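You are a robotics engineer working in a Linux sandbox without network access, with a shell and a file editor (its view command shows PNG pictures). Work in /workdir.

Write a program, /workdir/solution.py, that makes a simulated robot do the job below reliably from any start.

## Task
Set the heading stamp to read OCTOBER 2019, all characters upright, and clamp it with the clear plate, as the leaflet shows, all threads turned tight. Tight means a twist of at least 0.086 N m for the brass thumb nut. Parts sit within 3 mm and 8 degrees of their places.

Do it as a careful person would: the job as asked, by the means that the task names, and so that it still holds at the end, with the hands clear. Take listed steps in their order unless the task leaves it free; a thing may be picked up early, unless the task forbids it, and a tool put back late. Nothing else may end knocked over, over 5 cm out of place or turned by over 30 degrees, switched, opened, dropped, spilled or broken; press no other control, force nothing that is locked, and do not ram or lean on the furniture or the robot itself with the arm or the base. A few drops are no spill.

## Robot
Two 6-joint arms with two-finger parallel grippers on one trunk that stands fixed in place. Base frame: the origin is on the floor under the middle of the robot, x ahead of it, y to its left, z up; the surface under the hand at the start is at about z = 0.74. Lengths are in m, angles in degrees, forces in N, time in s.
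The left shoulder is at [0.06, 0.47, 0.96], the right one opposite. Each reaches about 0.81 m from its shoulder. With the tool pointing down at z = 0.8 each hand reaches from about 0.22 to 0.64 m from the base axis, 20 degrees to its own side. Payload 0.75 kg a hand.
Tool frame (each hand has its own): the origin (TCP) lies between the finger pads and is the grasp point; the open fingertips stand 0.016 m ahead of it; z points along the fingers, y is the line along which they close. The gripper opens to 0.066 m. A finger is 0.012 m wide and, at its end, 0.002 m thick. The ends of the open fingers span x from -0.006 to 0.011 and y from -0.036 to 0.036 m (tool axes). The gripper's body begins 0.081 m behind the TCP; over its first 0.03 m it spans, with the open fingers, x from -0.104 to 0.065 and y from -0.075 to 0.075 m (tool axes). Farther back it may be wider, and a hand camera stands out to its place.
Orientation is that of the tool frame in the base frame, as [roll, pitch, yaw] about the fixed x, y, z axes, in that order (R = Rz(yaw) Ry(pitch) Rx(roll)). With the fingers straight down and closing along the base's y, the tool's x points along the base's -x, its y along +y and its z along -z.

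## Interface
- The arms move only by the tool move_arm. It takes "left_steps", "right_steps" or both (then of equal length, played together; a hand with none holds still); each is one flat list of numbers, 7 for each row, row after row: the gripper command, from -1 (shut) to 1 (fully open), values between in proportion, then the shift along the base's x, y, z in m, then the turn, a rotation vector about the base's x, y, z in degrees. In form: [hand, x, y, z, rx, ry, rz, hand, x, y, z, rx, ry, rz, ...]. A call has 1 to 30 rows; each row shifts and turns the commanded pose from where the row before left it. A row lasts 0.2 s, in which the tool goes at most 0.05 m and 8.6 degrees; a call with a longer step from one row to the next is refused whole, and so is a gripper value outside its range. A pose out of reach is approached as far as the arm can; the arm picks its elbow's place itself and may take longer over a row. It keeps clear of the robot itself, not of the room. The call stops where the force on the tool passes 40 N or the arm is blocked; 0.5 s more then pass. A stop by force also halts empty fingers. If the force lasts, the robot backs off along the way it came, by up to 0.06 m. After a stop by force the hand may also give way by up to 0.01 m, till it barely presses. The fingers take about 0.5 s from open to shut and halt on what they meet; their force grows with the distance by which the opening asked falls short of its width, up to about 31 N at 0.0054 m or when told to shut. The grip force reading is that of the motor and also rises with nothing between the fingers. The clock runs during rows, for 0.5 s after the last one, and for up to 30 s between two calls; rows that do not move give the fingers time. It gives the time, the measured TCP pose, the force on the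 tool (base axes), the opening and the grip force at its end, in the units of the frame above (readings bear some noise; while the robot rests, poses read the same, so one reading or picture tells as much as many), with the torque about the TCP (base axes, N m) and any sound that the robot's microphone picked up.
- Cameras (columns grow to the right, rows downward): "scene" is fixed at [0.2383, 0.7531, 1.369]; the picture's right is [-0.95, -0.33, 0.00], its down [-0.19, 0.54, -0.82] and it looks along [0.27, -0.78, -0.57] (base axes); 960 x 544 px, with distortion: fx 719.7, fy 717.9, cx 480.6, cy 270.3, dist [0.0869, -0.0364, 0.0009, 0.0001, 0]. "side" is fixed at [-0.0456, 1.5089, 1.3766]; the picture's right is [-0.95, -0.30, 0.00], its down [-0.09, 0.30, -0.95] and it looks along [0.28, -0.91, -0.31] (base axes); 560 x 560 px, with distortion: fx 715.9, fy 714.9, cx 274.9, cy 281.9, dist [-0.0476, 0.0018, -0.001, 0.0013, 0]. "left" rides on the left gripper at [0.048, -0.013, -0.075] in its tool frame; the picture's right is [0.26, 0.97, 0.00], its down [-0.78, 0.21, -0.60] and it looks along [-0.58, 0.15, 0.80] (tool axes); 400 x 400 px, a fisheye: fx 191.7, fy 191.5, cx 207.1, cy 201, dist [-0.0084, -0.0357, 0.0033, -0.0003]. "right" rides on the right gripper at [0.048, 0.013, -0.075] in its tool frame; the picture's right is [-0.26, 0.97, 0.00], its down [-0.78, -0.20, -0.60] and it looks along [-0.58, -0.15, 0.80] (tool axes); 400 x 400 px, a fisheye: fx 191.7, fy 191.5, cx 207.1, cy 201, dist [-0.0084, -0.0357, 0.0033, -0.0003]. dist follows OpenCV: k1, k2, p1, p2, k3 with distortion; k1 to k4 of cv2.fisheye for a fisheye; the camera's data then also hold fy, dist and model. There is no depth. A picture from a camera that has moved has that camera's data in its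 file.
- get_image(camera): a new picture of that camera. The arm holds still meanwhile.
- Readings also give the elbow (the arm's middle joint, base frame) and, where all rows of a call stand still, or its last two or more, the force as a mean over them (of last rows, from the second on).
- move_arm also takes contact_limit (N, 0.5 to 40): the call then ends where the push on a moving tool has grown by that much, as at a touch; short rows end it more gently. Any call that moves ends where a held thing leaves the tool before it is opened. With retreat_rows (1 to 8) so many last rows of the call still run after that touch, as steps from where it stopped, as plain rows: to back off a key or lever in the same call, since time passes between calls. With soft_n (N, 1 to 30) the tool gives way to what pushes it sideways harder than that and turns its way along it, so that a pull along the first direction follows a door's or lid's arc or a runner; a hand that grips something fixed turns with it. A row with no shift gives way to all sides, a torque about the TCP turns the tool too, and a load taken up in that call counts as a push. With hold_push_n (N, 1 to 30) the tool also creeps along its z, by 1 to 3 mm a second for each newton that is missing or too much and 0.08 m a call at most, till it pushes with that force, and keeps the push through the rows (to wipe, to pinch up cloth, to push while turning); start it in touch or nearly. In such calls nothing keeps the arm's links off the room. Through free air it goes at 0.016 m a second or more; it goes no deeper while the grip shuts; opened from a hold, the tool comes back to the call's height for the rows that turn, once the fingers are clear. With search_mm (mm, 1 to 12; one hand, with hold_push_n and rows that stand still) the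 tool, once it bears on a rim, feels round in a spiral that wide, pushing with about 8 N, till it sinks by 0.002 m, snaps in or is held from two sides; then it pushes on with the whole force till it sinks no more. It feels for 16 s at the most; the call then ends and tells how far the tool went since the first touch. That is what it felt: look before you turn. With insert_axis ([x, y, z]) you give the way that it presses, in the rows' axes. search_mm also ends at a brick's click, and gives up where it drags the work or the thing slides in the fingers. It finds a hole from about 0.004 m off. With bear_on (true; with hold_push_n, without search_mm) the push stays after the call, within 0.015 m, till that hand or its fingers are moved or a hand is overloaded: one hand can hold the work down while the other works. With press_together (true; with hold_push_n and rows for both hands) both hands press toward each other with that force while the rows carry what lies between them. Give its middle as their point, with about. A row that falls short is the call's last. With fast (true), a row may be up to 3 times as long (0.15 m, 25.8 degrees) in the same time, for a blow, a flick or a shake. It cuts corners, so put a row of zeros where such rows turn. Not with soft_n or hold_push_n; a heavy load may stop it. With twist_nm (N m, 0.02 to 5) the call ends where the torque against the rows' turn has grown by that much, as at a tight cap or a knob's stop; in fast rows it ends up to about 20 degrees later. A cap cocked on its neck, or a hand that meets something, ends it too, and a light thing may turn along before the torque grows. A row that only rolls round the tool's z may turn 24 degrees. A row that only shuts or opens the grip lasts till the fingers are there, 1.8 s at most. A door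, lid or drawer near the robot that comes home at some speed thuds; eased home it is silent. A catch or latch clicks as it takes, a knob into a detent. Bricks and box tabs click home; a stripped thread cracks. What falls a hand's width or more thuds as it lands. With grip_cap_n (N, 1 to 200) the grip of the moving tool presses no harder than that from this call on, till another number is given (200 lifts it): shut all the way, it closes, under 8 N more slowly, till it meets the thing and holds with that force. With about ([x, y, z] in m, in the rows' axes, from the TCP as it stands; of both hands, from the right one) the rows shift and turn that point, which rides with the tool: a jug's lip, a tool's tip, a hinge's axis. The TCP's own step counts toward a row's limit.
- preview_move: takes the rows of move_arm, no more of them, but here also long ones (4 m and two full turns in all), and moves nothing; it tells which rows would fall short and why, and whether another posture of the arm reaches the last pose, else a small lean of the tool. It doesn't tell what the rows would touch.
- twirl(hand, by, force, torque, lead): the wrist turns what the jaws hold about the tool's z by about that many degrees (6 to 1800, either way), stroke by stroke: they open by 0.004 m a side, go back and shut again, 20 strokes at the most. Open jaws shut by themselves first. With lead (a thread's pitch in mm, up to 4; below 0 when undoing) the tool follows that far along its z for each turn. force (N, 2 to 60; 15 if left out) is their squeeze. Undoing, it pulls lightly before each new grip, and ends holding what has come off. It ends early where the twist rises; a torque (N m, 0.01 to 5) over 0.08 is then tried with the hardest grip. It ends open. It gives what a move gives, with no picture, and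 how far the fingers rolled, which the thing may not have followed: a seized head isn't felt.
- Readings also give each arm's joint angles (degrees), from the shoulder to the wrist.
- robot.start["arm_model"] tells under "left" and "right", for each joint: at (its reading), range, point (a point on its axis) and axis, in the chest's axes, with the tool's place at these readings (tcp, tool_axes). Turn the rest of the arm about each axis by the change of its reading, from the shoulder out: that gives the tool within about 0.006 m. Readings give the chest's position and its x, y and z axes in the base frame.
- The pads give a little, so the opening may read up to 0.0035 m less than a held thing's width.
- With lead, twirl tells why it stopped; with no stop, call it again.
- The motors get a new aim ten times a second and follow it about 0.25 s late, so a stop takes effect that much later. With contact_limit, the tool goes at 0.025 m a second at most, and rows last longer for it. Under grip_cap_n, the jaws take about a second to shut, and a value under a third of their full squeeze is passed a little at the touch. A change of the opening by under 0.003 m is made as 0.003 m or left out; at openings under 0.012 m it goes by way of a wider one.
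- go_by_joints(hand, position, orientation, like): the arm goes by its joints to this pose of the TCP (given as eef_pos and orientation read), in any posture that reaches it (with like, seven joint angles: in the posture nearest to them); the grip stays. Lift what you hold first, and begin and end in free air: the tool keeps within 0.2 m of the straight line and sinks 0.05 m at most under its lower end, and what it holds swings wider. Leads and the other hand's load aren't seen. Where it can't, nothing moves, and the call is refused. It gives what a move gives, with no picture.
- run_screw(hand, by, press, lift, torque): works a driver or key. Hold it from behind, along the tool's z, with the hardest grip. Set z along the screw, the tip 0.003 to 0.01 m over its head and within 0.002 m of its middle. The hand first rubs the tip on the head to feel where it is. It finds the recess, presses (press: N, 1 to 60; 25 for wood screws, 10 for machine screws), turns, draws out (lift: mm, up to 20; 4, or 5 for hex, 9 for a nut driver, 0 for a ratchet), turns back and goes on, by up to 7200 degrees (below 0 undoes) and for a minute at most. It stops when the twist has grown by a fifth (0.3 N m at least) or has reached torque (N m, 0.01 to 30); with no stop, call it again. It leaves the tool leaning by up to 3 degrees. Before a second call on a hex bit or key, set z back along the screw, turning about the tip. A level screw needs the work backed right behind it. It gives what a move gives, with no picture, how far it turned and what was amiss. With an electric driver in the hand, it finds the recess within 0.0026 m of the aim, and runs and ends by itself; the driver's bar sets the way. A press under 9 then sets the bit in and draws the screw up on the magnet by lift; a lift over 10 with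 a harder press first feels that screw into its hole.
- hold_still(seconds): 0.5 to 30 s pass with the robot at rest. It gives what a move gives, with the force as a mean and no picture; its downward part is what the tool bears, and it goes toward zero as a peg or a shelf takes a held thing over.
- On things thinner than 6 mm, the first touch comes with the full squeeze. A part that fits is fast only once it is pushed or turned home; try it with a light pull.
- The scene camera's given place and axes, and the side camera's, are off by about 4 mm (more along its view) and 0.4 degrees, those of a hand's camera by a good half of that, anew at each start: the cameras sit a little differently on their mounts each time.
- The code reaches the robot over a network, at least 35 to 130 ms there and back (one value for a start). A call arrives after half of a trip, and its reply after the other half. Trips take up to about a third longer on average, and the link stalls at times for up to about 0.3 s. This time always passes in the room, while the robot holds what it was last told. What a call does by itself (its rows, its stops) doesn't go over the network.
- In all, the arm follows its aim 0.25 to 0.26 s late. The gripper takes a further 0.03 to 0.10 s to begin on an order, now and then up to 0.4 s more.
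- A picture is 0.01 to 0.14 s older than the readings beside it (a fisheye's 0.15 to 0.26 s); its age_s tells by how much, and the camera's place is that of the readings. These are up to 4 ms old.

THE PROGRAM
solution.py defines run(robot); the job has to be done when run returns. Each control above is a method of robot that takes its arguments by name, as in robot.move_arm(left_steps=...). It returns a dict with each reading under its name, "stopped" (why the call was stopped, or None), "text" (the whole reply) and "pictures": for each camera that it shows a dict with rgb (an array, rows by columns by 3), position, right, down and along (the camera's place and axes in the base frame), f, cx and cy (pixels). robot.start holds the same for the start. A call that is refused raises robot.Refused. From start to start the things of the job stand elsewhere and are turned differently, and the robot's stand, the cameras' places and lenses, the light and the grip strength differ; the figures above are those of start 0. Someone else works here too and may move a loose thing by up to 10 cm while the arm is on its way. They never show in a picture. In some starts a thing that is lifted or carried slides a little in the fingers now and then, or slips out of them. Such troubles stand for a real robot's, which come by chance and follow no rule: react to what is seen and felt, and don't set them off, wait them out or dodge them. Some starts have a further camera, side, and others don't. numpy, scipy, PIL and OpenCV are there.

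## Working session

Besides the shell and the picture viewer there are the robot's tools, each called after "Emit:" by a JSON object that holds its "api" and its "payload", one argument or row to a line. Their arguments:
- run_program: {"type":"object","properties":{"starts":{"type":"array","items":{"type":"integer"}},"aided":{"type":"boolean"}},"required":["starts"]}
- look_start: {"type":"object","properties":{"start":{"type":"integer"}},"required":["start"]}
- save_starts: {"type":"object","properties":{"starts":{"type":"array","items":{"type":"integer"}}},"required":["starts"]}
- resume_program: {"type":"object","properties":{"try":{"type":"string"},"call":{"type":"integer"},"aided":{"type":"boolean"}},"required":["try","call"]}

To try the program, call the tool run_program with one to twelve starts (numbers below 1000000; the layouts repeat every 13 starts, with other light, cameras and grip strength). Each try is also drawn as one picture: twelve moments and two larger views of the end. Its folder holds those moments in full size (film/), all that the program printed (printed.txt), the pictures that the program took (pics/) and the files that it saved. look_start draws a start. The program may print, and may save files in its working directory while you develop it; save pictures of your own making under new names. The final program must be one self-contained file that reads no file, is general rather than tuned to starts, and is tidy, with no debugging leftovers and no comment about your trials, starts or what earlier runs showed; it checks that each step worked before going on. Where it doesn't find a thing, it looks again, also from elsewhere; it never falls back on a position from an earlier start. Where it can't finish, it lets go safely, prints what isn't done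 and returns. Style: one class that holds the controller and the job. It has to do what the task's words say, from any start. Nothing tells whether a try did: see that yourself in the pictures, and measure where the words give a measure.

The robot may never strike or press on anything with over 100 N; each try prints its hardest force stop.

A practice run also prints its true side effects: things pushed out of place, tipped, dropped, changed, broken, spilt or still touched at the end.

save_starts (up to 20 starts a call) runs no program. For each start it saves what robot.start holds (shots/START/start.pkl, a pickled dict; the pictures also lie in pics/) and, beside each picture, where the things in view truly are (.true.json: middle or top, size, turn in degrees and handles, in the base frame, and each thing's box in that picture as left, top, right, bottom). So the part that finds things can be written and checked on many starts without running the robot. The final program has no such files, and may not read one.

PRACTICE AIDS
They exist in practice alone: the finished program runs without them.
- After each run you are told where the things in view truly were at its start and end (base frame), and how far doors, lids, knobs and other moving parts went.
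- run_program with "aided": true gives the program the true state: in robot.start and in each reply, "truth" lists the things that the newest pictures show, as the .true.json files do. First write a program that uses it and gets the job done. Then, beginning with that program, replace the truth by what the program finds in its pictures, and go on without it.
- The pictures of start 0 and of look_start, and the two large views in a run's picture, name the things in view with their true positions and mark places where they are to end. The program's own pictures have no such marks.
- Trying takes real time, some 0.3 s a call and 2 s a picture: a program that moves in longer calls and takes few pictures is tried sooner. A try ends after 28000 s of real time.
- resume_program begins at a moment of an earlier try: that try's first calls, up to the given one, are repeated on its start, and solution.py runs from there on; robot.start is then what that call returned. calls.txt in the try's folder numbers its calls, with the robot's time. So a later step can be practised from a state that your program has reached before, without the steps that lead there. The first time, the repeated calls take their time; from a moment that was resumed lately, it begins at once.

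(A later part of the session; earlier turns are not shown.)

```bash
cd /workdir; cat src/o_skills.py src/d_calibrate.py
```

```text
    # ------------------------------------------------------------ planning

    def room_for(self, arm, thing, place, grip, but=()):
        """How clear the open hand keeps of other things on its way to this grip, or None if it can't get there."""
        tool = place @ grip
        way = [drawn_back(tool, distance) for distance in (0, 0.015, 0.05)]
        if lean_of(tool) > deg(58) or not (self.reaches(arm, tool) and self.reaches(arm, way[-1], -0.003)):
            return None
        gap = self.clearance(way, hand_points(GRIP_WIDTHS[thing.kind] + 0.01), (thing, *but))
        return gap if gap > -0.0015 else None

    def ways_to_take(self, thing, grips):
        """(cost, arm, grip) of each way to take a thing, the best first."""
        ways = []
        for arm, grip in itertools.product(self.arms, grips):
            gap = self.room_for(arm, thing, thing.pose, grip)
            if gap is not None:
                roll = abs(self.joints_for(arm, thing.pose @ grip)[5])
                ways.append((lean_of(thing.pose @ grip) + 150 * max(0, 0.006 - gap) + 0.02 * roll, arm, grip))
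        return sorted(ways, key=lambda way: way[0])

    def free_spots(self, thing, near):
        """Places on the table with room all round for a thing, those nearest to a point first."""
        spots = flat_grid(0.16, 0.36, 0.02).reshape(-1, 3) + [0.38, 0, TABLE + 0.005]
        others = [other for other in self.things if other is not thing]
        room = np.min([distance_to(other, spots) for other in others] + [spots[:, 0] - NEAR_EDGE + 0.015], 0)
        spots = spots[room > (0.045 if thing.kind == "plate" else 0.035)]
        return spots[np.argsort(norm(spots[:, :2] - near[:2]))]

    def can_mount(self, arm, place, grip, goals):
        return any(self.reaches(arm, goal @ grip, 0.002) for goal in goals) and self.reaches(arm, place @ grip, 0.004)

    def stopover(self, thing, goals):
        """An arm, a grip and a place on the table from which a thing can go on to its goal."""
        def upright(spot, yaw):
            return standing(spot, yaw, TABLE - thing.boxes[0, 0, 2])

        def mountable(place):
            return any(self.can_mount(arm, place, grip, goals) for arm in self.arms for grip in final_grips(thing.kind))

        def can_stand_up(place):
            return any(lean_of(grip) < deg(58) and self.room_for(arm, thing, place, grip) and self.reaches(arm, place @ grip, 0.04)
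                       for arm in self.arms for grip in grips)

        grips = carrying_grips(thing)
        ways, spots = self.ways_to_take(thing, grips), self.free_spots(thing, goals[0][:3, 3])
        body = np.vstack([box_points(box, 0.02) for box in thing.boxes])
        for put, useful in [(upright, mountable)] + [(lying, can_stand_up)] * is_lying(thing):
            for _, arm, grip in [way for way in ways if lean_of(put(spots[0], 0) @ way[2]) < deg(58)][:6]:
                for spot, yaw in itertools.product(spots[:80], deg(np.arange(0, 360, 30))):
                    place = put(spot, yaw)
                    if (self.reaches(arm, place @ grip, 0.01) and abs(self.joints_for(arm, place @ grip)[3]) < 0.7
                            and useful(place) and (self.room_for(arm, thing, place, grip) or 0) > 0.008
                            and self.clearance([shifted(place, 0.001 * UP)], body, [thing]) > 0.012
                            and apply(place, body)[:, 0].min() > NEAR_EDGE):
                        return arm, grip, place
        raise Setback(f"no way to take the {thing.kind} is free")

    # ------------------------------------------------------------ taking and setting down

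    def take(self, arm, thing, grip):
        """Looks at a thing once more from just above, and grips it."""
        planned, hover = thing.pose.copy(), drawn_back(thing.pose @ grip, 0.05)
        arm.opening = FULL_OPENING
        self.travel(arm, hover, rest=3)
        if thing.kind == "frame":
            if not self.check_frame(self.shoot(arm)):
                self.relocate_frame(arm)
        elif lean_of(hover) < deg(22):
            shot = self.look(arm)
            if thing.shot is not shot:
                thing.distance = 1.0
                raise Setback(f"the {thing.kind} doesn't show where it was")
        turn = wrap(yaw_of(thing.pose @ inverse(planned)), np.pi if thing.kind == "plate" else 2 * np.pi)
        if norm(thing.pose[:3, 3] - planned[:3, 3]) > 0.008 or abs(turn) > deg(10) or thing not in self.things:
            raise Setback(f"the {thing.kind} has moved")
        thing.pose = pose(thing.pose[:3, 3], about(2, turn) @ planned[:3, :3])
        tool, width = thing.pose @ grip, GRIP_WIDTHS[thing.kind]
        spare = 0.008 if thing.kind == "frame" else float(np.clip(
            2 * self.room_for_or(arm, thing, grip) + 0.004, 0.009, 0.016))
        self.set_opening(arm, width + spare)
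        self.descend(arm, tool, 0.001 if thing.kind == "frame" else 0.0015)
        self.set_opening(arm, 0.0)
        print("   took", thing.kind, thing.glyph, "width", arm.width, "lean", round(np.degrees(lean_of(tool))))
        if not width - 0.005 < arm.width < width + 0.002:
            self.set_opening(arm, width + spare)
            self.move(arm, drawn_back(self.tool(arm), 0.04), stride=0.01)
            thing.distance = 1.0
            raise Setback(f"the fingers have missed the {thing.kind}")
        self.forget(thing)
        arm.held, arm.grip = thing, self.squeezed(thing, grip, inverse(thing.pose) @ self.tool(arm))

    def room_for_or(self, arm, thing, grip):
        return self.room_for(arm, thing, thing.pose, grip) or 0.0

    @staticmethod
    def squeezed(thing, planned, reached):
        """The grip once the pads have centred a thing and laid its faces to theirs."""
        off = inverse(planned) @ reached
        turn = spin_of(off[:3, :3]) * [0, 1, thing.kind == "plate"]
        return planned @ pose(PAD + (apply(off, PAD) - PAD) * [1, 0, 1], spin(turn)) @ pose(-PAD)

    def descend(self, arm, tool, tolerance):
        """Goes in along the fingers from an exact stop just before the thing."""
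        self.home_in(arm, drawn_back(tool, 0.014), PAD, tolerance, 4)
        self.move(arm, tool, stride=0.005)
        print("   descended", np.round((apply(self.tool(arm), PAD) - apply(tool, PAD)) * 1e3, 1))

    def release(self, arm, place, spare=0.012):
        thing, arm.held = arm.held, None
        thing.pose, thing.distance = place, 1.0
        self.things.append(thing)
        self.set_opening(arm, GRIP_WIDTHS[thing.kind] + spare)
        self.move(arm, drawn_back(self.tool(arm), 0.03), stride=0.008)

    def set_down(self, arm, place):
        tool = place @ arm.grip
        self.travel(arm, shifted(tool, 0.012 * UP))
        self.move(arm, shifted(tool, -0.001 * UP), stride=0.004)
        reached = self.tool(arm) @ inverse(arm.grip)
        print("   set down", np.round((reached[:3, 3] - place[:3, 3]) * 1e3, 1))
        if arm.held.kind == "peg" and is_lying(arm.held) and place[2, 2] > 0.5:
            arm.held.glyph, arm.held.votes = "?", {}
        self.release(arm, pose([*reached[:2, 3], place[2, 3]], place[:3, :3]))

    def fetch(self, thing, goals):
        """Takes a thing in a grip in which it can be mounted, by way of stopovers if need be; gives the arm or None."""
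        ways = [] if is_lying(thing) else self.ways_to_take(thing, final_grips(thing.kind))
        for _, arm, grip in ways:
            if any(self.reaches(arm, goal @ grip, 0.002) for goal in goals):
                self.take(arm, thing, grip)
                return arm
        if self.confirm(thing):
            arm, grip, place = self.stopover(thing, goals)
            self.take(arm, thing, grip)
            self.set_down(arm, place)
            self.confirm(thing)
        return None

    # ------------------------------------------------------------ the frame's place of work

    def work_cost(self, place):
        """How ill a place suits the frame: both arms should reach it from above, with room around it."""
        spots = apply(place, [(x, y, 0) for x in (-STUD_X, STUD_X) for y in (-ROW, ROW)])
        reach = np.array([norm(spots[:, :2] - arm.shoulder[:2]) for arm in self.arms])
        rim = apply(place, FRAME_RIM[::3, :3] * [1, 1, 0.2])
        room = min(distance_to(thing, rim).min() for thing in self.things if thing is not self.frame)
        inside = [distance_to(make_thing("frame", place), thing.pose[:3, 3] * [1, 1, 0] + (TABLE + 0.005) * UP)
                  for thing in self.things if thing is not self.frame and thing not in self.riders()]
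        if min(room, *inside) < 0.008 or rim[:, 0].min() < NEAR_EDGE or reach.max(1).min() > 0.585:
            return np.inf
        return max(0, reach.max() - 0.575) + 2 * max(0, 0.03 - room)

    def bring_frame(self):
        """Moves the frame to where both hands can work on it."""
        frame = self.frame
        if self.work_cost(frame.pose) < 0.03 or self.riders():
            return
        places = [standing((x, y), yaw) for x in np.arange(0.235, 0.45, 0.015) for y in np.arange(-0.105, 0.11, 0.015)
                  for yaw in deg(np.arange(0, 180, 22.5))]
        costs = [self.work_cost(place) for place in places]
        ways = self.ways_to_take(frame, carrying_grips(frame))
        for k in np.argsort(costs)[:60]:
            if costs[k] > self.work_cost(frame.pose) - 0.01:
                return
            options = [(cost + 0.1 * abs(self.joints_for(arm, place @ grip)[5] - self.joints_for(arm, frame.pose @ grip)[5]), arm, grip, place)
                       for cost, arm, grip in ways[:8] for place in (places[k], places[k] @ pose([0, 0, 0], about(2, np.pi)))
                       if self.room_for(arm, frame, place, grip)]
            if options:
                _, arm, grip, place = min(options, key=lambda option: option[0])
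                print("frame to", np.round(place[:2, 3], 3), round(np.degrees(yaw_of(place))), costs[k])
                self.take(arm, frame, grip)
                self.set_down(arm, place)
                self.relocate_frame(arm)
                return

    # ------------------------------------------------------------ pegs

    def insert(self, arm, k):
        def goal(height):
            return shifted(self.pocket_pose(k), height * UP) @ arm.grip

        foot = apply(inverse(arm.grip), [0, 0, -PEG_HEIGHT])
        self.travel(arm, goal(SAFE_LEVEL - TABLE), rest=3)
        if not self.check_frame(self.shoot(arm)):
            self.relocate_frame(arm)
            self.travel(arm, goal(SAFE_LEVEL - TABLE))
        self.move(arm, goal(0.04), stride=0.015)
        for attempt in range(5):
            self.home_in(arm, goal(FRAME_HEIGHT + 0.003), foot, 0.0012, 3, rest=3)
            self.check_frame(self.shoot(arm))
            miss = apply(inverse(self.pocket_pose(k)) @ self.tool(arm), foot)
            if norm(miss[:2]) > 0.001:
                self.home_in(arm, goal(FRAME_HEIGHT + 0.002), foot, 0.001, 5)
            start = apply(inverse(self.pocket_pose(k)) @ self.tool(arm), foot)
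            self.move(arm, shifted(self.tool(arm), -(start[2] + PEG_HEIGHT - 0.006) * UP), stride=0.003)
            end = apply(inverse(self.pocket_pose(k)) @ self.tool(arm), foot)
            print("   insert", np.round((start + PEG_HEIGHT * UP) * 1e3, 1), np.round((end + PEG_HEIGHT * UP) * 1e3, 1), self.reply[arm.name + "_wrist_force"])
            if end[2] + PEG_HEIGHT < FRAME_HEIGHT - 0.008:
                self.move(arm, shifted(self.tool(arm), -(end[2] + PEG_HEIGHT + 0.001) * UP), stride=0.003)
                print("   seated", np.round((apply(inverse(self.pocket_pose(k)) @ self.tool(arm), foot) + PEG_HEIGHT * UP) * 1e3, 1))
                self.release(arm, self.pocket_pose(k), 0.007)
                return
            self.move(arm, goal(0.03), stride=0.006)
        raise Setback("the peg won't go into its pocket")

    def set_peg(self, k):
        glyph = WORDS[k]
        pegs = [peg for peg in self.things if peg.glyph and not self.is_set(peg) and any(key[0] == glyph for key in peg.votes)]
        pegs.sort(key=lambda peg: -max(vote for key, vote in peg.votes.items() if key[0] == glyph) / max(peg.votes.values()))
        if not pegs or pegs[0].glyph != glyph:
            fallen = sorted((peg for peg in self.things if peg.kind == "peg" and not peg.glyph), key=lambda peg: not peg.sure)
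            doubtful = [peg for peg in pegs if peg.distance > 0.16]
            if doubtful:
                self.confirm(doubtful[0])
            elif fallen:
                self.fetch(fallen[0], [self.pocket_pose(k)])
            else:
                raise Setback(f"no peg shows {glyph}")
            return
        arm = self.fetch(pegs[0], [self.pocket_pose(k)])
        if arm:
            self.insert(arm, k)


# ---------------------------------------------------------------- calibration

MODEL_SPREAD = np.r_[deg([0.8, 0.5, 0.5, 2.5, 2, 3]), 0.004, 0.0015, 0.0012, [0.0007] * 3, [deg(0.4)] * 3]


def tool_at(arm, q, model=None):
    """Where the tool truly is. An arm's model holds joint offsets, a shift of its base and one of its camera."""
    model = arm.model if model is None else model
    return forward(arm.shoulder + model[6:9], q + model[:6])


def mount_of(arm, model=None):
    return inverse(arm.fingers.pose @ nudge((arm.model if model is None else model)[9:]))


def calibrate(arms, tracks, levels, level_spread):
    """Fits the arms' models so that all sightings of each label agree; gives the labels' poses.

    A track lists (shot, pose in the camera's axes) for a label that has not moved; levels are their heights.
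    """
    shots = list({id(shot): shot for track in tracks for shot, _ in track}.values())
    number = {id(shot): k for k, shot in enumerate(shots)}
    label_of, shot_of = np.array([(k, number[id(shot)]) for k, track in enumerate(tracks) for shot, _ in track]).T
    seen = np.array([label for track in tracks for _, label in track])
    distance, size = norm(seen[:, :3, 3]), len(MODEL_SPREAD)
    stiffness = [np.linalg.cholesky(arm.fingers.firmness).T for arm in arms]

    def cameras(arm, model):
        mount = mount_of(arm, model)
        return np.array([tool_at(arm, shot.q, model) @ mount if shot.arm is arm else 0 * mount for shot in shots])

    def misses(camera, models, labels):
        camera, labels = camera[shot_of], labels[label_of]
        local = np.einsum("nji,nj->ni", camera[:, :3, :3], labels[:, :3] - camera[:, :3, 3])
        turned = camera[:, :3, :3] @ seen[:, :3, :3]
        yaw = np.arctan2(turned[:, 1, 0] - turned[:, 0, 1], turned[:, 0, 0] + turned[:, 1, 1])
        return np.c_[(unit(local) - unit(seen[:, :3, 3])) / 0.0015, np.log(norm(local) / distance) / 0.04,
                     wrap(yaw - labels[:, 3], np.pi / 2) / (0.2 * distance)].ravel()

    def priors(models, labels):
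        return np.r_[(models / MODEL_SPREAD).ravel(), (labels[:, 2] - levels) / level_spread,
                     np.ravel([rigid @ model[9:] for rigid, model in zip(stiffness, models)])]

    def split(x):
        return x[:size * len(arms)].reshape(-1, size), x[size * len(arms):].reshape(-1, 4)

    firsts = [tool_at(shot.arm, shot.q) @ mount_of(shot.arm) @ label for (shot, label), *_ in tracks]
    x = np.r_[np.ravel([arm.model for arm in arms]),
              np.ravel([[*first[:2, 3], level, yaw_of(first)] for first, level in zip(firsts, levels)])]
    for tolerance in (20, 5, 2, 2):
        known = [cameras(arm, model) for arm, model in zip(arms, split(x)[0])]

        def errors(change):
            models, labels = split(x + change)
            camera = sum(cameras(arm, model) if moved.any() else same
                         for arm, model, moved, same in zip(arms, models, split(change)[0], known))
            return np.r_[misses(camera, models, labels), priors(models, labels)]

        error, step = errors(0 * x), 0 * x
        slopes = np.array([errors(1e-6 * axis) - error for axis in np.eye(len(x))]).T / 1e-6
        weights = np.ones(len(error))
        for _ in range(6):
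            left = norm((error + slopes @ step)[:5 * len(seen)].reshape(-1, 5))
            weights[:5 * len(seen)] = np.repeat(1 / (1 + (left / tolerance) ** 2), 5)
            step = -np.linalg.solve(slopes.T @ (slopes * weights[:, None]) + np.eye(len(x)), slopes.T @ (weights * error))
        x = x + step
    models, labels = split(x)
    for arm, model in zip(arms, models):
        arm.model = model
    return [standing(label, label[3], label[2]) for label in labels]
```

```bash
cd /workdir; cat src/b_sight.py
```

```text
# ---------------------------------------------------------------- colours

def flat_grid(half_x, half_y, step):
    """Points of a plane, laid out as a picture with x to the right and y up."""
    xs, ys = (np.arange(-round(half / step), round(half / step) + 1) * step for half in (half_x, half_y))
    x, y = np.meshgrid(xs, -ys)
    return np.stack([x, y, 0 * x], -1)


def tints(rgb):
    """Redness and blueness against green, which light and shade leave much alone."""
    logs = np.log(np.maximum(rgb, 0) + 6)
    return np.stack([logs[..., 0] - logs[..., 1], logs[..., 2] - logs[..., 1]], -1)


def is_teal(rgb):
    return (rgb[..., 1] - rgb[..., 0]) / (rgb[..., 1] + rgb[..., 0] + 12) > 0.08


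def blur(image, sigma):
    return cv2.GaussianBlur(np.asarray(image, np.float32), (0, 0), sigma)


def peaks(score, least, apart):
    """Rows and columns of local maxima, the best first."""
    top = (score == ndimage.maximum_filter(score, apart)) & (score > least)
    return sorted(zip(*np.nonzero(top)), key=lambda cell: -score[cell])


# ---------------------------------------------------------------- labels

def oval(x, y, wide, high, start=0, end=360):
    return [(x + wide * np.cos(a), y + high * np.sin(a)) for a in deg(np.linspace(start, end, 17))]


GLYPHS = {  # middle lines of the strokes, in mm
    "O": [oval(0, 0.3, 3.4, 4.1)],
    "C": [oval(0.2, 0.3, 3.2, 4.1, 35, 325)],
    "T": [[(-3.2, 4.3), (3.2, 4.3)], [(0, 4.2), (0, -3.8)]],
    "B": [oval(0.4, 2.4, 2, 1.9, 90, -90) + [(-2.4, 0.5)],
          oval(0.9, -1.7, 1.9, 2, 90, -90) + [(-2.5, -3.7), (-2.5, 4.3), (0.5, 4.3)]],
    "E": [[(2.8, 4.3), (-2.3, 4.3), (-2.3, -3.6), (3, -3.6)], [(-2.2, 0.4), (2.4, 0.4)]],
    "R": [[(-2.4, -3.8), (-2.4, 4.3)] + oval(0.7, 2.1, 2.1, 2.2, 90, -90) + [(-2.4, 0)], [(0.7, 0), (2.7, -3.9)]],
    "N": [[(-2.6, -3.8), (-2.3, 4.6), (2.5, -4), (2.7, 4.5)]],
    "V": [[(-3, 4.4), (0, -4.1), (3, 4.4)]],
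    "M": [[(-3, -3.8), (-2.5, 4.8), (0, -3.5), (2.5, 4.8), (3, -3.8)]],
    "2": [oval(0, 2.3, 2.2, 2, 170, -45) + [(-1.7, -2.3), (-2.4, -3.7), (2.4, -3.7)]],
    "0": [oval(0, 0.4, 2, 4.2)],
    "1": [[(-1.3, 3.2), (0.3, 4.5), (0.2, -3.7)], [(-1.5, -3.7), (1.9, -3.7)]],
    "9": [oval(0, 2, 2.2, 2.4), oval(-0.2, 0.1, 2.5, 3.8, 30, -135), [(-3.5, -6.2), (3.5, -6.2)]],
    "8": [oval(0, 2.5, 2.1, 2), oval(0, -1.6, 2.3, 2.2)],
    "3": [oval(-0.2, 2.5, 2.1, 1.9, 165, -95), oval(-0.1, -1.6, 2.3, 2.1, 90, -165)],
}
LABEL_GRID = flat_grid(0.009, 0.009, 0.0005)
LABEL_RIM = np.abs(LABEL_GRID).max(-1)


@functools.lru_cache(None)
def label_picture(glyph, softness):
    """Paper and ink of a label on LABEL_GRID, blurred by so many tenths of a mm."""
    fine = flat_grid(0.012, 0.012, 0.0001)
    ink = np.zeros(fine.shape[:2], np.uint8)
    for stroke in GLYPHS[glyph]:
        underline = stroke[0][1] < -5
        cv2.polylines(ink, [np.int32(np.array(stroke) * [80, -80] + 960)], False, 1, 6 if underline else 12, shift=3)
    paper = np.abs(fine).max(-1) < 0.00745
    return tuple(blur(layer, softness)[30:211:5, 30:211:5] for layer in (paper, ink))


def likeness(a, b):
    return float(unit(a - a.mean()) @ unit(b - b.mean()))


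def softness_at(view, point):
    return int(np.clip(0.9e4 * norm(point) / view.focal[0], 4, 16))


def fit_label(view, glyph, label):
    """Refines a label's pose in the camera's axes; a change of size counts as one of distance."""
    paper, ink = label_picture(glyph, softness_at(view, label[:3, 3]))
    basis = np.stack([np.ones(paper.size), paper.ravel(), ink.ravel()], 1)
    inner, label = LABEL_RIM.ravel() < 0.0066, label.copy()
    x, y = LABEL_GRID[..., 0].ravel(), LABEL_GRID[..., 1].ravel()
    for _ in range(8):
        rgb = sample(view.rgb, project(view, apply(label, LABEL_GRID)), cv2.INTER_CUBIC).reshape(-1, 3)
        seen = np.where(inner, 1.0, 0.6)
        gains = np.linalg.lstsq(basis * seen[:, None], rgb[:, 2] * seen, rcond=None)[0]
        model = basis @ gains
        down, right = (slope.ravel() / 0.0005 for slope in np.gradient(model.reshape(paper.shape)))
        slopes = np.stack([right, -down, -down * x - right * y, right * x - down * y], 1)
        step = np.linalg.lstsq(np.c_[slopes, basis] * seen[:, None], (model - rgb[:, 2]) * seen, rcond=None)[0]
        step = np.clip(step[:4], -np.array([0.001, 0.001, 0.1, 0.05]), [0.001, 0.001, 0.1, 0.05])
        label = label @ pose([step[0], step[1], 0], about(2, step[2]))
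        label[:3, 3] /= 1 + step[3]
        if norm(step[:2]) < 2e-5 and norm(step[2:]) < 0.003:
            break
    return SimpleNamespace(glyph=glyph, pose=label, whole=likeness(rgb[:, 2], model),
                           score=likeness(rgb[inner].sum(1), -ink.ravel()[inner]))


def read_label(view, guess, glyphs=tuple(GLYPHS)):
    """Readings of the label near a pose in the camera's axes, the likeliest first."""
    softness = softness_at(view, guess[:3, 3])
    paper, ink = label_picture("O", softness)
    plain = paper - blur(ink, 5)
    grid, found = flat_grid(0.014, 0.014, 0.0005), []
    for angle in deg(np.arange(0, 90, 7.5)):
        turned = guess @ pose([0, 0, 0], about(2, angle))
        blue = sample(view.rgb, project(view, apply(turned, grid)))[..., 2]
        _, best, _, (column, row) = cv2.minMaxLoc(cv2.matchTemplate(blue, plain, cv2.TM_CCOEFF_NORMED))
        found.append((best, turned @ pose(grid[row + 18, column + 18])))
    square = max(found, key=lambda item: item[0])[1]
    grid, found = flat_grid(0.008, 0.008, 0.0005), []
    for quarter in range(4):
        turned = square @ pose([0, 0, 0], about(2, quarter * np.pi / 2))
        grey = -sample(view.rgb, project(view, apply(turned, grid))).sum(-1)
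        for glyph in glyphs:
            match = cv2.matchTemplate(grey, label_picture(glyph, softness)[1][6:-6, 6:-6], cv2.TM_CCOEFF_NORMED)
            _, best, _, (column, row) = cv2.minMaxLoc(match)
            found.append((best, glyph, turned @ pose(grid[row + 12, column + 12])))
    found.sort(key=lambda item: -item[0])
    readings = [fit_label(view, glyph, start) for best, glyph, start in found[:7] if best > max(0.5, found[0][0] - 0.2)]
    return sorted(readings, key=lambda reading: -reading.score)


# ---------------------------------------------------------------- outlines

def rectangle(x, y, half_x, half_y, z, margin, step=0.003):
    """Points along the sides of a rectangle, each with its outward direction."""
    marks = []
    for axis, (along, across) in enumerate(((half_x, half_y), (half_y, half_x))):
        for t, side in itertools.product(np.linspace(margin - along, along - margin, int(2 * along / step)), (-1, 1)):
            point, out = np.roll([t, side * across], axis), np.roll([0, side], axis)
            marks.append([x + point[0], y + point[1], z, *out, 0, -out[1], out[0], 0])
    return np.array(marks, float)


def find_edges(view, place, marks, reach, strength):
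    """Looks across each mark (point, outward, along) for the edge that strength(inside, outside) rates best."""
    points = apply(place, marks[:, :3])
    at = project(view, points)
    out, along = (project(view, points + 1e-4 * marks[:, k:k + 3] @ place[:3, :3].T) - at for k in (3, 6))
    along = unit(along)
    across = along[:, ::-1] * [1, -1]
    across *= np.where((across * out).sum(1) < 0, -1, 1)[:, None]
    offsets = np.arange(-reach - 2, reach + 2.01, 0.25)
    line = at[:, None] + across[:, None] * offsets[:, None]
    profile = sum(sample(view.rgb, line + k * along[:, None], cv2.INTER_CUBIC) for k in (-1, 0, 1)) / 3
    rating = strength(profile[:, 2:-14], profile[:, 14:-2], profile[:, 10:-6] - profile[:, 6:-10])
    rows, best = np.arange(len(at)), np.clip(rating.argmax(1), 1, rating.shape[1] - 2)
    before, top, after = (rating[rows, best + k] for k in (-1, 0, 1))
    good = (top >= np.maximum(before, after)) & (np.minimum(before, after) > 0) & (top > 1)
    good &= sample(view.clear, line[:, ::8], cv2.INTER_NEAREST).all(1)
    offset = offsets[best + 8] + np.clip(0.125 * (before - after) / (before - 2 * top + after - 1e-6), -0.2, 0.2)
    return at + across * offset[:, None], across, good


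def fit_outline(view, place, marks, strength, spread, reaches=(4, 2.5, 1.5)):
    """Refines a thing's pose in the camera's axes on its edges.

    spread tells how far each of its three shifts and three turns may be off at first.
    """
    six, spread = np.zeros(6), np.asarray(spread, float)
    for reach in reaches:
        edges, across, good = find_edges(view, place @ nudge(six), marks, reach, strength)

        def misses(change):
            return ((project(view, apply(place @ nudge(change), marks[:, :3])) - edges) * across).sum(1)

        for scale in (reach / 2, reach / 4, reach / 5, reach / 5):
            miss = misses(six)
            slopes = np.stack([(misses(six + 1e-5 * axis) - miss) / 1e-5 for axis in np.eye(6)], 1)
            weights = good / (1 + (miss / scale) ** 2)
            firmness = slopes.T @ (slopes * weights[:, None]) + np.diag(spread ** -2)
            six = six - np.linalg.solve(firmness, slopes.T @ (weights * miss) + six / spread ** 2)
    hits = good & (np.abs(misses(six)) < 0.7)
    shown = sample(view.clear, edges, cv2.INTER_NEAREST) > 0
    return SimpleNamespace(pose=place @ nudge(six), hits=int(hits.sum()), score=hits.sum() / (shown.sum() + 3),
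                           firmness=firmness, points=marks[hits, :3], edges=edges[hits], across=across[hits])


FRAME_HEIGHT, PITCH, ROW = 0.018, 0.02044, 0.0179
POCKETS = [((k - 3) * PITCH, ROW) for k in range(7)] + [((k - 1.5) * PITCH, -ROW) for k in range(4)]
FRAME_RIM = rectangle(0, 0, 0.098, 0.0329, FRAME_HEIGHT, 0.009, 0.004)
MOUTHS = [rectangle(x, y, 0.0088, 0.0088, FRAME_HEIGHT, 0.003, 0.004) * [1, 1, 1, -1, -1, 1, 1, 1, 1] for x, y in POCKETS]


def teal_edge(inside, outside, change):
    return norm(change) / 8 * is_teal(inside) * ((change[..., 1] < 0) | (change[..., 0] > change[..., 1] + 5))


def finger_marks():
    """The outlines of the open fingers' ends as the hand camera sees them, in the tool's axes."""
    marks = []
    for side in (-1, 1):
        front, back = (np.array([TIP_X + x, side * FULL_OPENING / 2, TIP_Z]) for x in (0.0051, -0.0051))
        for start, along, out, steps in (
                (front, (0.21, 0.41 * side, -1), (1, side / 2, 0), np.arange(3, 35, 2)),
                (back, (-0.33, 0.08 * side, -1), (0, -side, 0), np.arange(4, 45, 3)),
                (front, (-1, 0, 0), (0, -side, 1), np.arange(2, 9))):
            marks += [np.r_[start + np.array(along) * step / 1000, out, along] for step in steps]
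    return np.array(marks)


def dark_edge(inside, outside, change):
    return change.sum(-1) / 30 * (inside.max(-1) < 0.7 * outside.max(-1))


def hide(view, corners, margin=2):
    """Marks what a convex body, given by corners in the camera's axes, covers of the view."""
    shares = np.linspace(0, 1, 7)[:, None, None, None]
    points = corners[:, None] * shares + corners[None] * (1 - shares)
    hull = np.int32(np.round(cv2.convexHull(np.float32(project(view, points.reshape(-1, 3))))))
    cv2.fillConvexPoly(view.clear, hull, 0)
    cv2.polylines(view.clear, [hull], True, 0, 2 * margin - 1)


def hide_hand(view, mount, width):
    """Marks the fingers, the gripper's body and the fisheye's dark corners."""
    rows, columns = np.indices(view.clear.shape)
    view.clear &= np.hypot(columns - view.centre[0], rows - view.centre[1]) < 1.0 * view.focal[0] + 5
    view.clear &= rows < view.centre[1] + 0.7 * view.focal[1]
    for side in (-1, 1):
        corners = np.array([[0.0094, 0, 0.016], [-0.001, 0, 0.016], [0.019, 0.018, -0.028], [-0.025, 0.004, -0.055],
                            [0.02, 0.04, -0.05], [-0.03, 0.04, -0.06]]) * [1, side, 1] + [0, side * width / 2, 0]
        hide(view, apply(inverse(mount), corners))
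```

```bash
cd /workdir; cat src/c_find.py; cat plot.py load.py; cat runs/011_start2/printed.txt; ls runs/011_start2 runs/011_start2/film
```

```text
# ---------------------------------------------------------------- finding things

PEG_HALF, PEG_HEIGHT, RUBBER = 0.008, 0.033, 0.003
NUT_RADIUS, NUT_HEIGHT = 0.009, 0.014
KNOB_RADIUS, KNOB_HEIGHT, SHEET = 0.008, 0.026, 0.006
STUD_X, STUD_HEIGHT, RACK_HEIGHT, RACK_FLOOR = 0.085, 0.05, 0.018, 0.008
BODIES = {  # boxes in each thing's own axes: at the middle of its top, for the frame of its foot
    "peg": [((-PEG_HALF, -PEG_HALF, -PEG_HEIGHT), (PEG_HALF, PEG_HALF, 0))],
    "nut": [((-NUT_RADIUS, -NUT_RADIUS, -NUT_HEIGHT), (NUT_RADIUS, NUT_RADIUS, 0))],
    "plate": [((-KNOB_RADIUS, -KNOB_RADIUS, -KNOB_HEIGHT), (KNOB_RADIUS, KNOB_RADIUS, 0)),
              ((-0.095, -0.028, -KNOB_HEIGHT), (0.095, 0.028, SHEET - KNOB_HEIGHT))],
    "frame": [((-0.098, -0.033, 0), (0.098, 0.033, FRAME_HEIGHT))]
    + [((x - 0.003, -0.003, 0), (x + 0.003, 0.003, STUD_HEIGHT)) for x in (-STUD_X, STUD_X)],
}


class Thing(SimpleNamespace):
    __eq__, __hash__ = object.__eq__, object.__hash__


def make_thing(kind, place, boxes=None, **more):
    return Thing(kind=kind, pose=place, boxes=np.array(boxes or BODIES[kind], float),
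                 **{"glyph": None, "sure": True, "sightings": [], "distance": 1.0, "shot": None, **more})


def corners_of(box):
    return np.array(list(itertools.product(*np.transpose(box))))


def distance_to(thing, points):
    """How far points are from a thing; below zero inside it."""
    local = apply(inverse(thing.pose), points)[..., None, :]
    gaps = np.maximum(thing.boxes[:, 0] - local, local - thing.boxes[:, 1])
    return (norm(np.maximum(gaps, 0)) + np.minimum(gaps.max(-1), 0)).min(-1)


def middle_of(thing):
    return apply(thing.pose, thing.boxes[0].mean(0))


def is_lying(thing):
    return thing.pose[2, 2] < 0.5


def from_above(view, camera, z, step=0.001, distance=0.27):
    """The picture laid onto the level z: its points, colours, and where it shows them well."""
    points = flat_grid(0.22, 0.22, step) + [camera[0, 3], camera[1, 3], z]
    local = apply(inverse(camera), points)
    pixels = project(view, local)
    shown = (sample(view.clear, pixels, cv2.INTER_NEAREST) > 0) & (local[..., 2] > 0)
    shown &= norm(local) < min(distance, (camera[2, 3] - z) / 0.6)
    return points, sample(view.rgb, pixels), shown


def stands_out(values, shown, inner, outer):
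    """By how much a spot of the inner size exceeds its surround, sizes in cells."""
    weights = shown.astype(np.float32)
    sums = [[cv2.boxFilter(np.float32(layer), -1, (size, size), normalize=False) for size in (inner, inner + 4, outer)]
            for layer in (values * weights, weights)]
    (spot, near, far), (spot_area, near_area, far_area) = sums
    return (spot / inner ** 2 - (far - near) / (far_area - near_area + 1)) * (spot_area > 0.95 * inner ** 2)


def find_labels(view, camera):
    """Readings of all labels on standing pegs, with poses in the camera's axes."""
    points, rgb, shown = from_above(view, camera, TABLE + PEG_HEIGHT + 0.003)
    paper = cv2.morphologyEx(np.log(rgb[..., 2] + 6), cv2.MORPH_CLOSE, np.ones((5, 5)))
    found = []
    for cell in peaks(stands_out(paper, shown, 11, 27), 0.15, 15)[:30]:
        readings = read_label(view, inverse(camera) @ pose(points[cell]))
        if readings and readings[0].score > 0.75 and readings[0].whole > 0.75:
            place = readings[0].pose[:3, 3]
            if abs(apply(camera, place)[2] - points[cell][2]) < 0.02 and all(
                    norm(other[0].pose[:3, 3] - place) > 0.01 for other in found):
                found.append(readings)
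    return found


def blob_rectangles(mask, points, least_area):
    """The pose and half sizes of the smallest rectangle round each large patch, its long side along x."""
    patches, count = ndimage.label(mask)
    cell, found = abs(points[0, 1, 0] - points[0, 0, 0]), []
    for patch in range(1, count + 1):
        inside = points[patches == patch]
        if len(inside) * cell ** 2 > least_area:
            middle, sizes, angle = cv2.minAreaRect(np.float32(inside[:, :2]))
            found.append((standing(middle, deg(angle + 90 * (sizes[0] < sizes[1]))), np.sort(sizes)[::-1] / 2))
    return found


def tidied(mask, fill, trim):
    mask = cv2.morphologyEx(np.uint8(mask), cv2.MORPH_CLOSE, np.ones((fill, fill)))
    return cv2.morphologyEx(mask, cv2.MORPH_OPEN, cv2.getStructuringElement(cv2.MORPH_ELLIPSE, (trim, trim))) > 0


def find_furniture(sights):
    """The racks (dark wood) and the leaflet (paler than the table), from many views and their cameras."""
    points = flat_grid(0.35, 0.6, 0.003) + [0.55, -0.05, TABLE]
    votes = np.zeros((2, 2) + points.shape[:2])
    for (view, camera), (k, height) in itertools.product(sights, enumerate((RACK_HEIGHT, 0))):
        local = apply(inverse(camera), points + UP * height)
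        pixels = project(view, local)
        rgb, shown = sample(view.rgb, pixels), sample(view.clear, pixels, cv2.INTER_NEAREST) * (norm(local) < 0.4)
        looks = np.dstack([tints(rgb), np.log(rgb[..., 1] + 6)])
        red, blue, light = np.moveaxis(looks - np.median(looks[(shown > 0) & (points[..., 0] < 0.66)], 0), -1, 0)
        weight = shown * ((camera[2, 3] - TABLE) / norm(local)) ** 4 * (1 if height else rgb[..., 1] < 250)
        like = (red - 0.15 * light > 0.25) & (light < -0.15) if height else (blue > 0.2) & ~is_teal(rgb)
        votes[k] += [weight * like, weight]
    dark, pale = votes[:, 0] / (votes[:, 1] + 0.01)
    things = [make_thing("rack", place, [((*(-half - 0.001), 0), (*(half + 0.001), RACK_HEIGHT))])
              for place, half in blob_rectangles(tidied(dark > 0.3, 3, 13), points, 0.005)]
    patches, count = ndimage.label(tidied(pale > 0.5, 3, 13))
    sheet = patches == 1 + np.argmax([np.sum(patches == patch + 1) for patch in range(count)] or [0])
    rows = np.nonzero(sheet.any(1))[0]
    if len(rows) > 40:
        x, y = points[rows, sheet[rows].argmax(1), :2].T
        slope = np.median((x[20:] - x[:-20]) / (y[20:] - y[:-20]))
        edge = standing([np.percentile(x - slope * (y - y.mean()), 25), y.mean()], -np.arctan(slope))
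        half = max(0.24, 0.45 - np.ptp(y) / 2)
        things.append(make_thing("leaflet", edge @ pose([0, 0, 0], about(1, deg(25))), [((0, -half, 0), (0.2, half, 0.31))]))
    return things


def fit_on_table(view, camera, place, marks, strength, spread, reaches):
    """Fits a thing that rests as place says but for a shift and a turn along the table; poses in the base frame."""
    along = np.abs(place[2, :3]) < 0.5
    spreads = np.r_[np.where(along, spread[0], 0.0003), np.where(along, 0.002, spread[1])]
    fit = fit_outline(view, inverse(camera) @ place, marks, strength, spreads, reaches)
    found = camera @ fit.pose
    fit.pose = pose([*found[:2, 3], place[2, 3]], about(2, yaw_of(found @ inverse(place))) @ place[:3, :3])
    return fit


def fit_frame(view, camera, place, filled=(), reaches=(5, 3, 2, 1.5)):
    marks = np.vstack([FRAME_RIM] + [mouth for k, mouth in enumerate(MOUTHS) if k not in filled])
    return fit_on_table(view, camera, place, marks, teal_edge, (0.01, 0.1), reaches)


def frame_guesses(view, camera):
    points, rgb, shown = from_above(view, camera, TABLE + FRAME_HEIGHT, 0.002, 0.33)
    return [place @ pose([0, 0, 0], about(2, turn))
            for place, half in blob_rectangles(tidied(is_teal(rgb) & shown, 5, 1), points, 0.004)
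            if 0.085 < half[0] < 0.112 and 0.027 < half[1] < 0.045 for turn in (0, np.pi)]


def cylinder(radius, height):
    ring = np.array([radius * about(2, angle)[:, 0] for angle in deg(np.arange(0, 360, 15))])
    return [np.vstack([ring, ring - UP * height]), ring]


SHAPES = {  # convex parts of even colour
    "nut": cylinder(0.0088, 0.0133),
    "plate": cylinder(0.0078, 0.0183),
    "peg": [corners_of(box) for box in (
        ((-PEG_HALF, -PEG_HALF, RUBBER - PEG_HEIGHT), (PEG_HALF, PEG_HALF, 0)),
        ((-PEG_HALF, -PEG_HALF, RUBBER - PEG_HEIGHT), (-PEG_HALF, PEG_HALF, 0)),
        ((-0.007, -0.007, -PEG_HEIGHT), (0.007, 0.007, RUBBER - PEG_HEIGHT)),
        ((-0.0075, -0.0075, 0), (0.0075, 0.0075, 0)))],
}
PLATE_RIM = rectangle(0, 0, 0.095, 0.028, SHEET - KNOB_HEIGHT, 0.008)


def paint_shape(kind, place, eye, middle, half, step):
    """One layer for each part of a thing, as the eye sees it on a level grid round a middle."""
    parts = SHAPES[kind]
    canvas = np.zeros((4 * round(half / step) + 1,) * 2, np.uint8)
    for k in sorted(range(len(parts)), key=lambda k: -norm(apply(place, parts[k].mean(0)) - eye) * (k != 1)):
        flat = on_level(pose(eye), apply(place, parts[k]) - eye, middle[2]) - middle
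        cells = np.round((flat[:, :2] * [1, -1] + half) / step * 32)
        cv2.fillConvexPoly(canvas, cv2.convexHull(np.int32(cells)), k + 1, shift=4)
    return [blur(canvas == k + 1, 0.007 * norm(middle - eye) / step)[::2, ::2] for k in range(len(parts))]


def match_shape(view, camera, kind, places, reach, step):
    """Shifts a thing along the table till its parts explain most of the picture's fine detail."""
    middle, eye = apply(places[0], SHAPES[kind][0].mean(0)), camera[:3, 3]
    half, coarse = 0.028 if kind == "peg" else 0.02, 0.004 / step
    pixels = project(view, apply(inverse(camera), flat_grid(half + reach, half + reach, step) + middle))
    shown = np.float32(sample(view.clear, pixels, cv2.INTER_NEAREST))[..., None]
    rgb = sample(view.rgb, pixels)
    looks = np.dstack([tints(rgb), np.log(rgb[..., 1] + 6)]) * [1.5, 1, 0.6] * shown
    detail = np.float32((looks - blur(looks, coarse) / (blur(shown, coarse)[..., None] + 1e-6)) * shown)
    best = SimpleNamespace(gain=-1.0)
    for place in places:
        layers = np.array([layer - blur(layer, coarse) for layer in paint_shape(kind, place, eye, middle, half, step)])
        sums = np.array([[cv2.matchTemplate(channel, layer, cv2.TM_CCORR) for channel in cv2.split(detail)] for layer in layers])
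        overlap = np.einsum("ixy,jxy->ij", layers, layers) + 1e-6 / step ** 2 * np.eye(len(layers))
        colours = np.einsum("ij,jcxy->icxy", np.linalg.inv(overlap), sums)
        gains = (colours * sums).sum((0, 1))
        fine = cv2.resize(gains, None, fx=3, fy=3, interpolation=cv2.INTER_CUBIC)
        _, gain, _, cell = cv2.minMaxLoc(fine)
        if gain > best.gain:
            column, row = np.array(cell) // 3
            near = blur(np.abs(layers).sum(0) > 0.1, 1) > 0.1
            window = detail[row:row + len(near), column:column + len(near)]
            best = SimpleNamespace(
                gain=gain, score=gain / (np.sum(window[near] ** 2) + 1e-6), colours=colours[:, :, row, column] / [1.5, 1, 0.6],
                pose=shifted(place, [*((np.array(cell) - (len(fine) - 1) / 2) * step / 3 * [1, -1]), 0]),
                shown=shown[row:row + len(near), column:column + len(near)][near].mean())
    return best


def lying(middle, heading):
    """The pose of a peg on its side whose label faces the heading."""
    return standing(middle, heading, TABLE + PEG_HALF) @ pose([0, 0, 0], about(1, np.pi / 2)) @ pose([0, 0, 0.015])


def fit_lying(view, camera, xy):
    fit = match_shape(view, camera, "peg", [lying(xy, heading) for heading in deg(np.arange(0, 360, 10))], 0.014, 0.001)
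    headings = bearing(fit.pose[:3, 2]) + deg(np.arange(-8, 9, 2))
    return match_shape(view, camera, "peg", [lying(apply(fit.pose, [0, 0, -0.015]), heading) for heading in headings], 0.002, 0.0005)


def fit_round(view, camera, kind, xy):
    place = standing(xy, z=TABLE + (NUT_HEIGHT if kind == "nut" else KNOB_HEIGHT))
    return match_shape(view, camera, kind, [match_shape(view, camera, kind, [place], 0.008, 0.001).pose], 0.002, 0.0005)


def fit_plate(view, camera, knob):
    """Turns the plate about its knob till its bluish sheet fits; gives the step of tint at its rim and the pose."""
    def step_at(yaw, gap):
        place = inverse(camera) @ knob @ pose([0, 0, 0], about(2, yaw))
        pixels = [project(view, apply(place, PLATE_RIM[:, :3] + side * gap * PLATE_RIM[:, 3:6])) for side in (-1, 1)]
        inside, outside = (tints(sample(view.rgb, at)) for at in pixels)
        shown = np.all([sample(view.clear, at, cv2.INTER_NEAREST) for at in pixels], 0)
        return np.clip((inside - outside) @ [-0.7, 1], -0.15, 0.15)[shown].sum() / (shown.sum() + 20)

    yaw = max(deg(np.arange(0, 180, 2)), key=lambda yaw: step_at(yaw, 0.003))
    near = yaw + deg(np.arange(-3, 3.1, 0.25))
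    steps = np.array([step_at(yaw, 0.0015) + step_at(yaw, 0.0025) for yaw in near]) / 2
    return steps.max(), knob @ pose([0, 0, 0], about(2, np.average(near, weights=np.exp((steps - steps.max()) / 0.004))))


def without(view, camera, things):
    """The view with these things marked as not clear."""
    view = SimpleNamespace(**{**vars(view), "clear": view.clear.copy()})
    for thing in things:
        for box in thing.boxes:
            corners = apply(inverse(camera) @ thing.pose, corners_of(box + [[-0.0025], [0.0025]]))
            if thing.kind != "leaflet" and norm(corners).min() < 0.35:
                hide(view, corners, 1)
    return view


def find_loose(view, camera, known):
    """Nuts, the plate and pegs on their sides, away from the known things."""
    view = without(view, camera, known)
    points, rgb, shown = from_above(view, camera, TABLE + 0.012)
    for thing in known:
        if thing.kind == "leaflet":
            shown &= apply(inverse(thing.pose), points)[..., 0] < -0.004
    brass, wood = stands_out(tints(rgb) @ [-0.5, -1], shown, 13, 35), stands_out(tints(rgb) @ [1, 0.15], shown, 13, 41)
    found = []
    for cell in peaks(brass, 0.22, 21)[:3]:
        fit = fit_round(view, camera, "nut", points[cell])
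        if fit.score > 0.55 and fit.shown > 0.8:
            found.append(make_thing("nut", fit.pose))
    for cell in peaks(wood, 0.045, 31)[:5]:
        if brass[cell] > 0.3 or any(distance_to(thing, points[cell]) < 0.01 for thing in found if thing.kind != "plate"):
            continue
        knob, peg = fit_round(view, camera, "plate", points[cell]), fit_lying(view, camera, points[cell])
        if knob.gain > 0.55 * peg.gain:
            step, place = fit_plate(view, camera, knob.pose)
            if knob.score > 0.35 and knob.shown > 0.8 and step > 0.025:
                found.append(make_thing("plate", place))
        elif peg.score > 0.48 and peg.shown > 0.8:
            found.append(make_thing("peg", peg.pose, sure=peg.colours[2, 0] > 0.24))
    return found
import numpy as np,cv2
def panel(series,title='',size=(420,300),xl=None,yl=None):
    W,H=size; im=np.full((H,W,3),255,np.uint8)
    X=np.concatenate([np.asarray(s[0],float) for s in series]);Y=np.concatenate([np.asarray(s[1],float) for s in series])
    xl=xl or (np.percentile(X,.2),np.percentile(X,99.8)); yl=yl or (np.percentile(Y,.2),np.percentile(Y,99.8))
    f=lambda x,y:(int(40+(x-xl[0])/(xl[1]-xl[0]+1e-12)*(W-50)),int(H-20-(y-yl[0])/(yl[1]-yl[0]+1e-12)*(H-40)))
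    for k in range(5):
        x=xl[0]+(xl[1]-xl[0])*k/4;y=yl[0]+(yl[1]-yl[0])*k/4
        cv2.line(im,f(x,yl[0]),f(x,yl[1]),(225,)*3);cv2.line(im,f(xl[0],y),f(xl[1],y),(225,)*3)
        cv2.putText(im,'%.3g'%x,(f(x,0)[0]-14,H-5),0,.35,(0,0,0));cv2.putText(im,'%.3g'%y,(1,f(0,y)[1]+3),0,.35,(0,0,0))
    cols=[(220,0,0),(0,0,230),(0,150,0),(200,120,0),(150,0,150),(0,150,150),(90,90,90),(0,0,0)]
    for i,s in enumerate(series):
        p=[f(np.clip(x,-1e3,1e3),np.clip(y,-1e3,1e3)) for x,y in zip(s[0],s[1])]
        for q in p: cv2.circle(im,q,1,cols[i%8],-1)
        if len(s)>2: cv2.polylines(im,[np.array(p)],False,cols[i%8])
    cv2.putText(im,title,(45,13),0,.45,(0,0,0)); return im
def sheet(ims,n,name):
    ims=[np.clip(i,0,255).astype(np.uint8) for i in ims]
    while len(ims)%n: ims.append(np.zeros_like(ims[0]))
    cv2.imwrite('/workdir/view/'+name+'.png',np.vstack([np.hstack(ims[i:i+n]) for i in range(0,len(ims),n)])[...,::-1])
import pickle,glob,sys,numpy as np
for f in sorted(glob.glob('/workdir/src/[a-l]_*.py')): exec(compile(open(f).read(),f,'exec'))
RUNS=sorted(glob.glob('/workdir/runs/008_start*'))
NAME=dict(zip('o c t b e r n v m two zero one nine eight three'.split(),'OCTBERNVM201983'))
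def load(r):
    shots,things,sh=pickle.load(open(r+'/log.pkl','rb'))
    for s in shots: s['view']=make_view(s['pic'])
    for h in HANDS:
        S=[s for s in shots if s['cam']==h]; v=make_view(S[0]['pic']); v.rgb=np.percentile([s['view'].rgb for s in S[:8]],70,axis=0).astype(np.float32)
        m=inverse(fit_outline(v,inverse(inverse(S[0]['read'])@v.pose),finger_marks(),dark_edge,[.004]*3+[.004]*3,(9,5,3,2)).pose)
        hide_hand(v,m,.066)
        for s in S: s['mount']=m; s['view'].clear=v.clear.copy()
    return shots,things,sh
[58] rack 0.517 0.212 90 | rack 0.483 -0.233 90 | leaflet 0.707 -0.017 -3 | R 0.561 0.095 -67 | N 0.564 0.156 -90 | 8 0.505 -0.189 -89 | V 0.521 0.219 0 | O 0.632 0.218 -91 | 9 0.557 -0.255 142 | 0 0.614 -0.236 -32 | 3 0.505 -0.273 180 | 1 0.566 -0.368 -176 | B 0.644 0.185 167 | M 0.480 0.156 -90 | C 0.379 0.040 -180 | 2 0.305 -0.043 -175 | T 0.372 -0.027 -174 | E 0.355 0.093 37 | O 0.351 -0.081 -101 | frame 0.483 -0.016 -90 | plate 0.612 -0.041 112 | nut 0.569 -0.177 0 | nut 0.369 -0.264 0
[58] frame to [0.235 0.015] 90 0.028346644154774767
[60]    frame 174 0.62 [-0.8  0. ] -0.01
[62]    home 0 [5.8 0.1 6.5] [-0.19  0.04 -1.36 -0.61  0.65 -0.23]
[63]    home 1 [-0.9 -0.  -0.4] [ 0.02 -0.24  0.56  0.14 -0.36  0.12]
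[64]    descended [2.2 0.6 1.3]
[65]    took frame None width 0.0423 lean 10
[66] Traceback (most recent call last):
  File "solution.py", line 1514, in run
    globals().get('experiment', StampSetter.run)(s)
    ~~~~~~~~~~~~~~~~~~~~~~~~~~~~~~~~~~~~~~~~~~~~^^^
  File "solution.py", line 1451, in run
    self.bring_frame()
    ~~~~~~~~~~~~~~~~^^
  File "solution.py", line 1510, in g
    snap(); return f(*a)
                   ~^^^^
  File "solution.py", line 1391, in bring_frame
    self.set_down(arm, place)
    ~~~~~~~~~~~~~^^^^^^^^^^^^
  File "solution.py", line 1336, in set_down
    self.travel(arm, shifted(tool, 0.012 * UP))
    ~~~~~~~~~~~^^^^^^^^^^^^^^^^^^^^^^^^^^^^^^^^
  File "solution.py", line 948, in travel
    self.cross(arm, goal, rest)
    ~~~~~~~~~~^^^^^^^^^^^^^^^^^
  File "solution.py", line 964, in cross
    self.follow(arm, path + path[-1:] * (len(down) > 1) + down, rest=rest)
    ~~~~~~~~~~~^^^^^^^^^^^^^^^^^^^^^^^^^^^^^^^^^^^^^^^^^^^^^^^^^^^^^^^^^^^
  File "solution.py", line 909, in follow
    raise Setback(f"the {arm.name} arm has stopped: {self.reply['stopped']}")
<run_path>.Setback: the right arm has stopped: stopped in row 5 (right hand): the force on the tool passed its limit at 40 N (the readings are from after the stop); the commanded pose is now the measured one

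runs/011_start2:
calls.txt
film
film.png
log.pkl
pics
printed.txt
snaps.pkl
solution.py

runs/011_start2/film:
00_0s.png
01_6s.png
02_19s.png
03_25s.png
04_39s.png
05_46s.png
06_57s.png
07_65s.png
08_76s.png
09_82s.png
10_126s.png
11_128s.png
```

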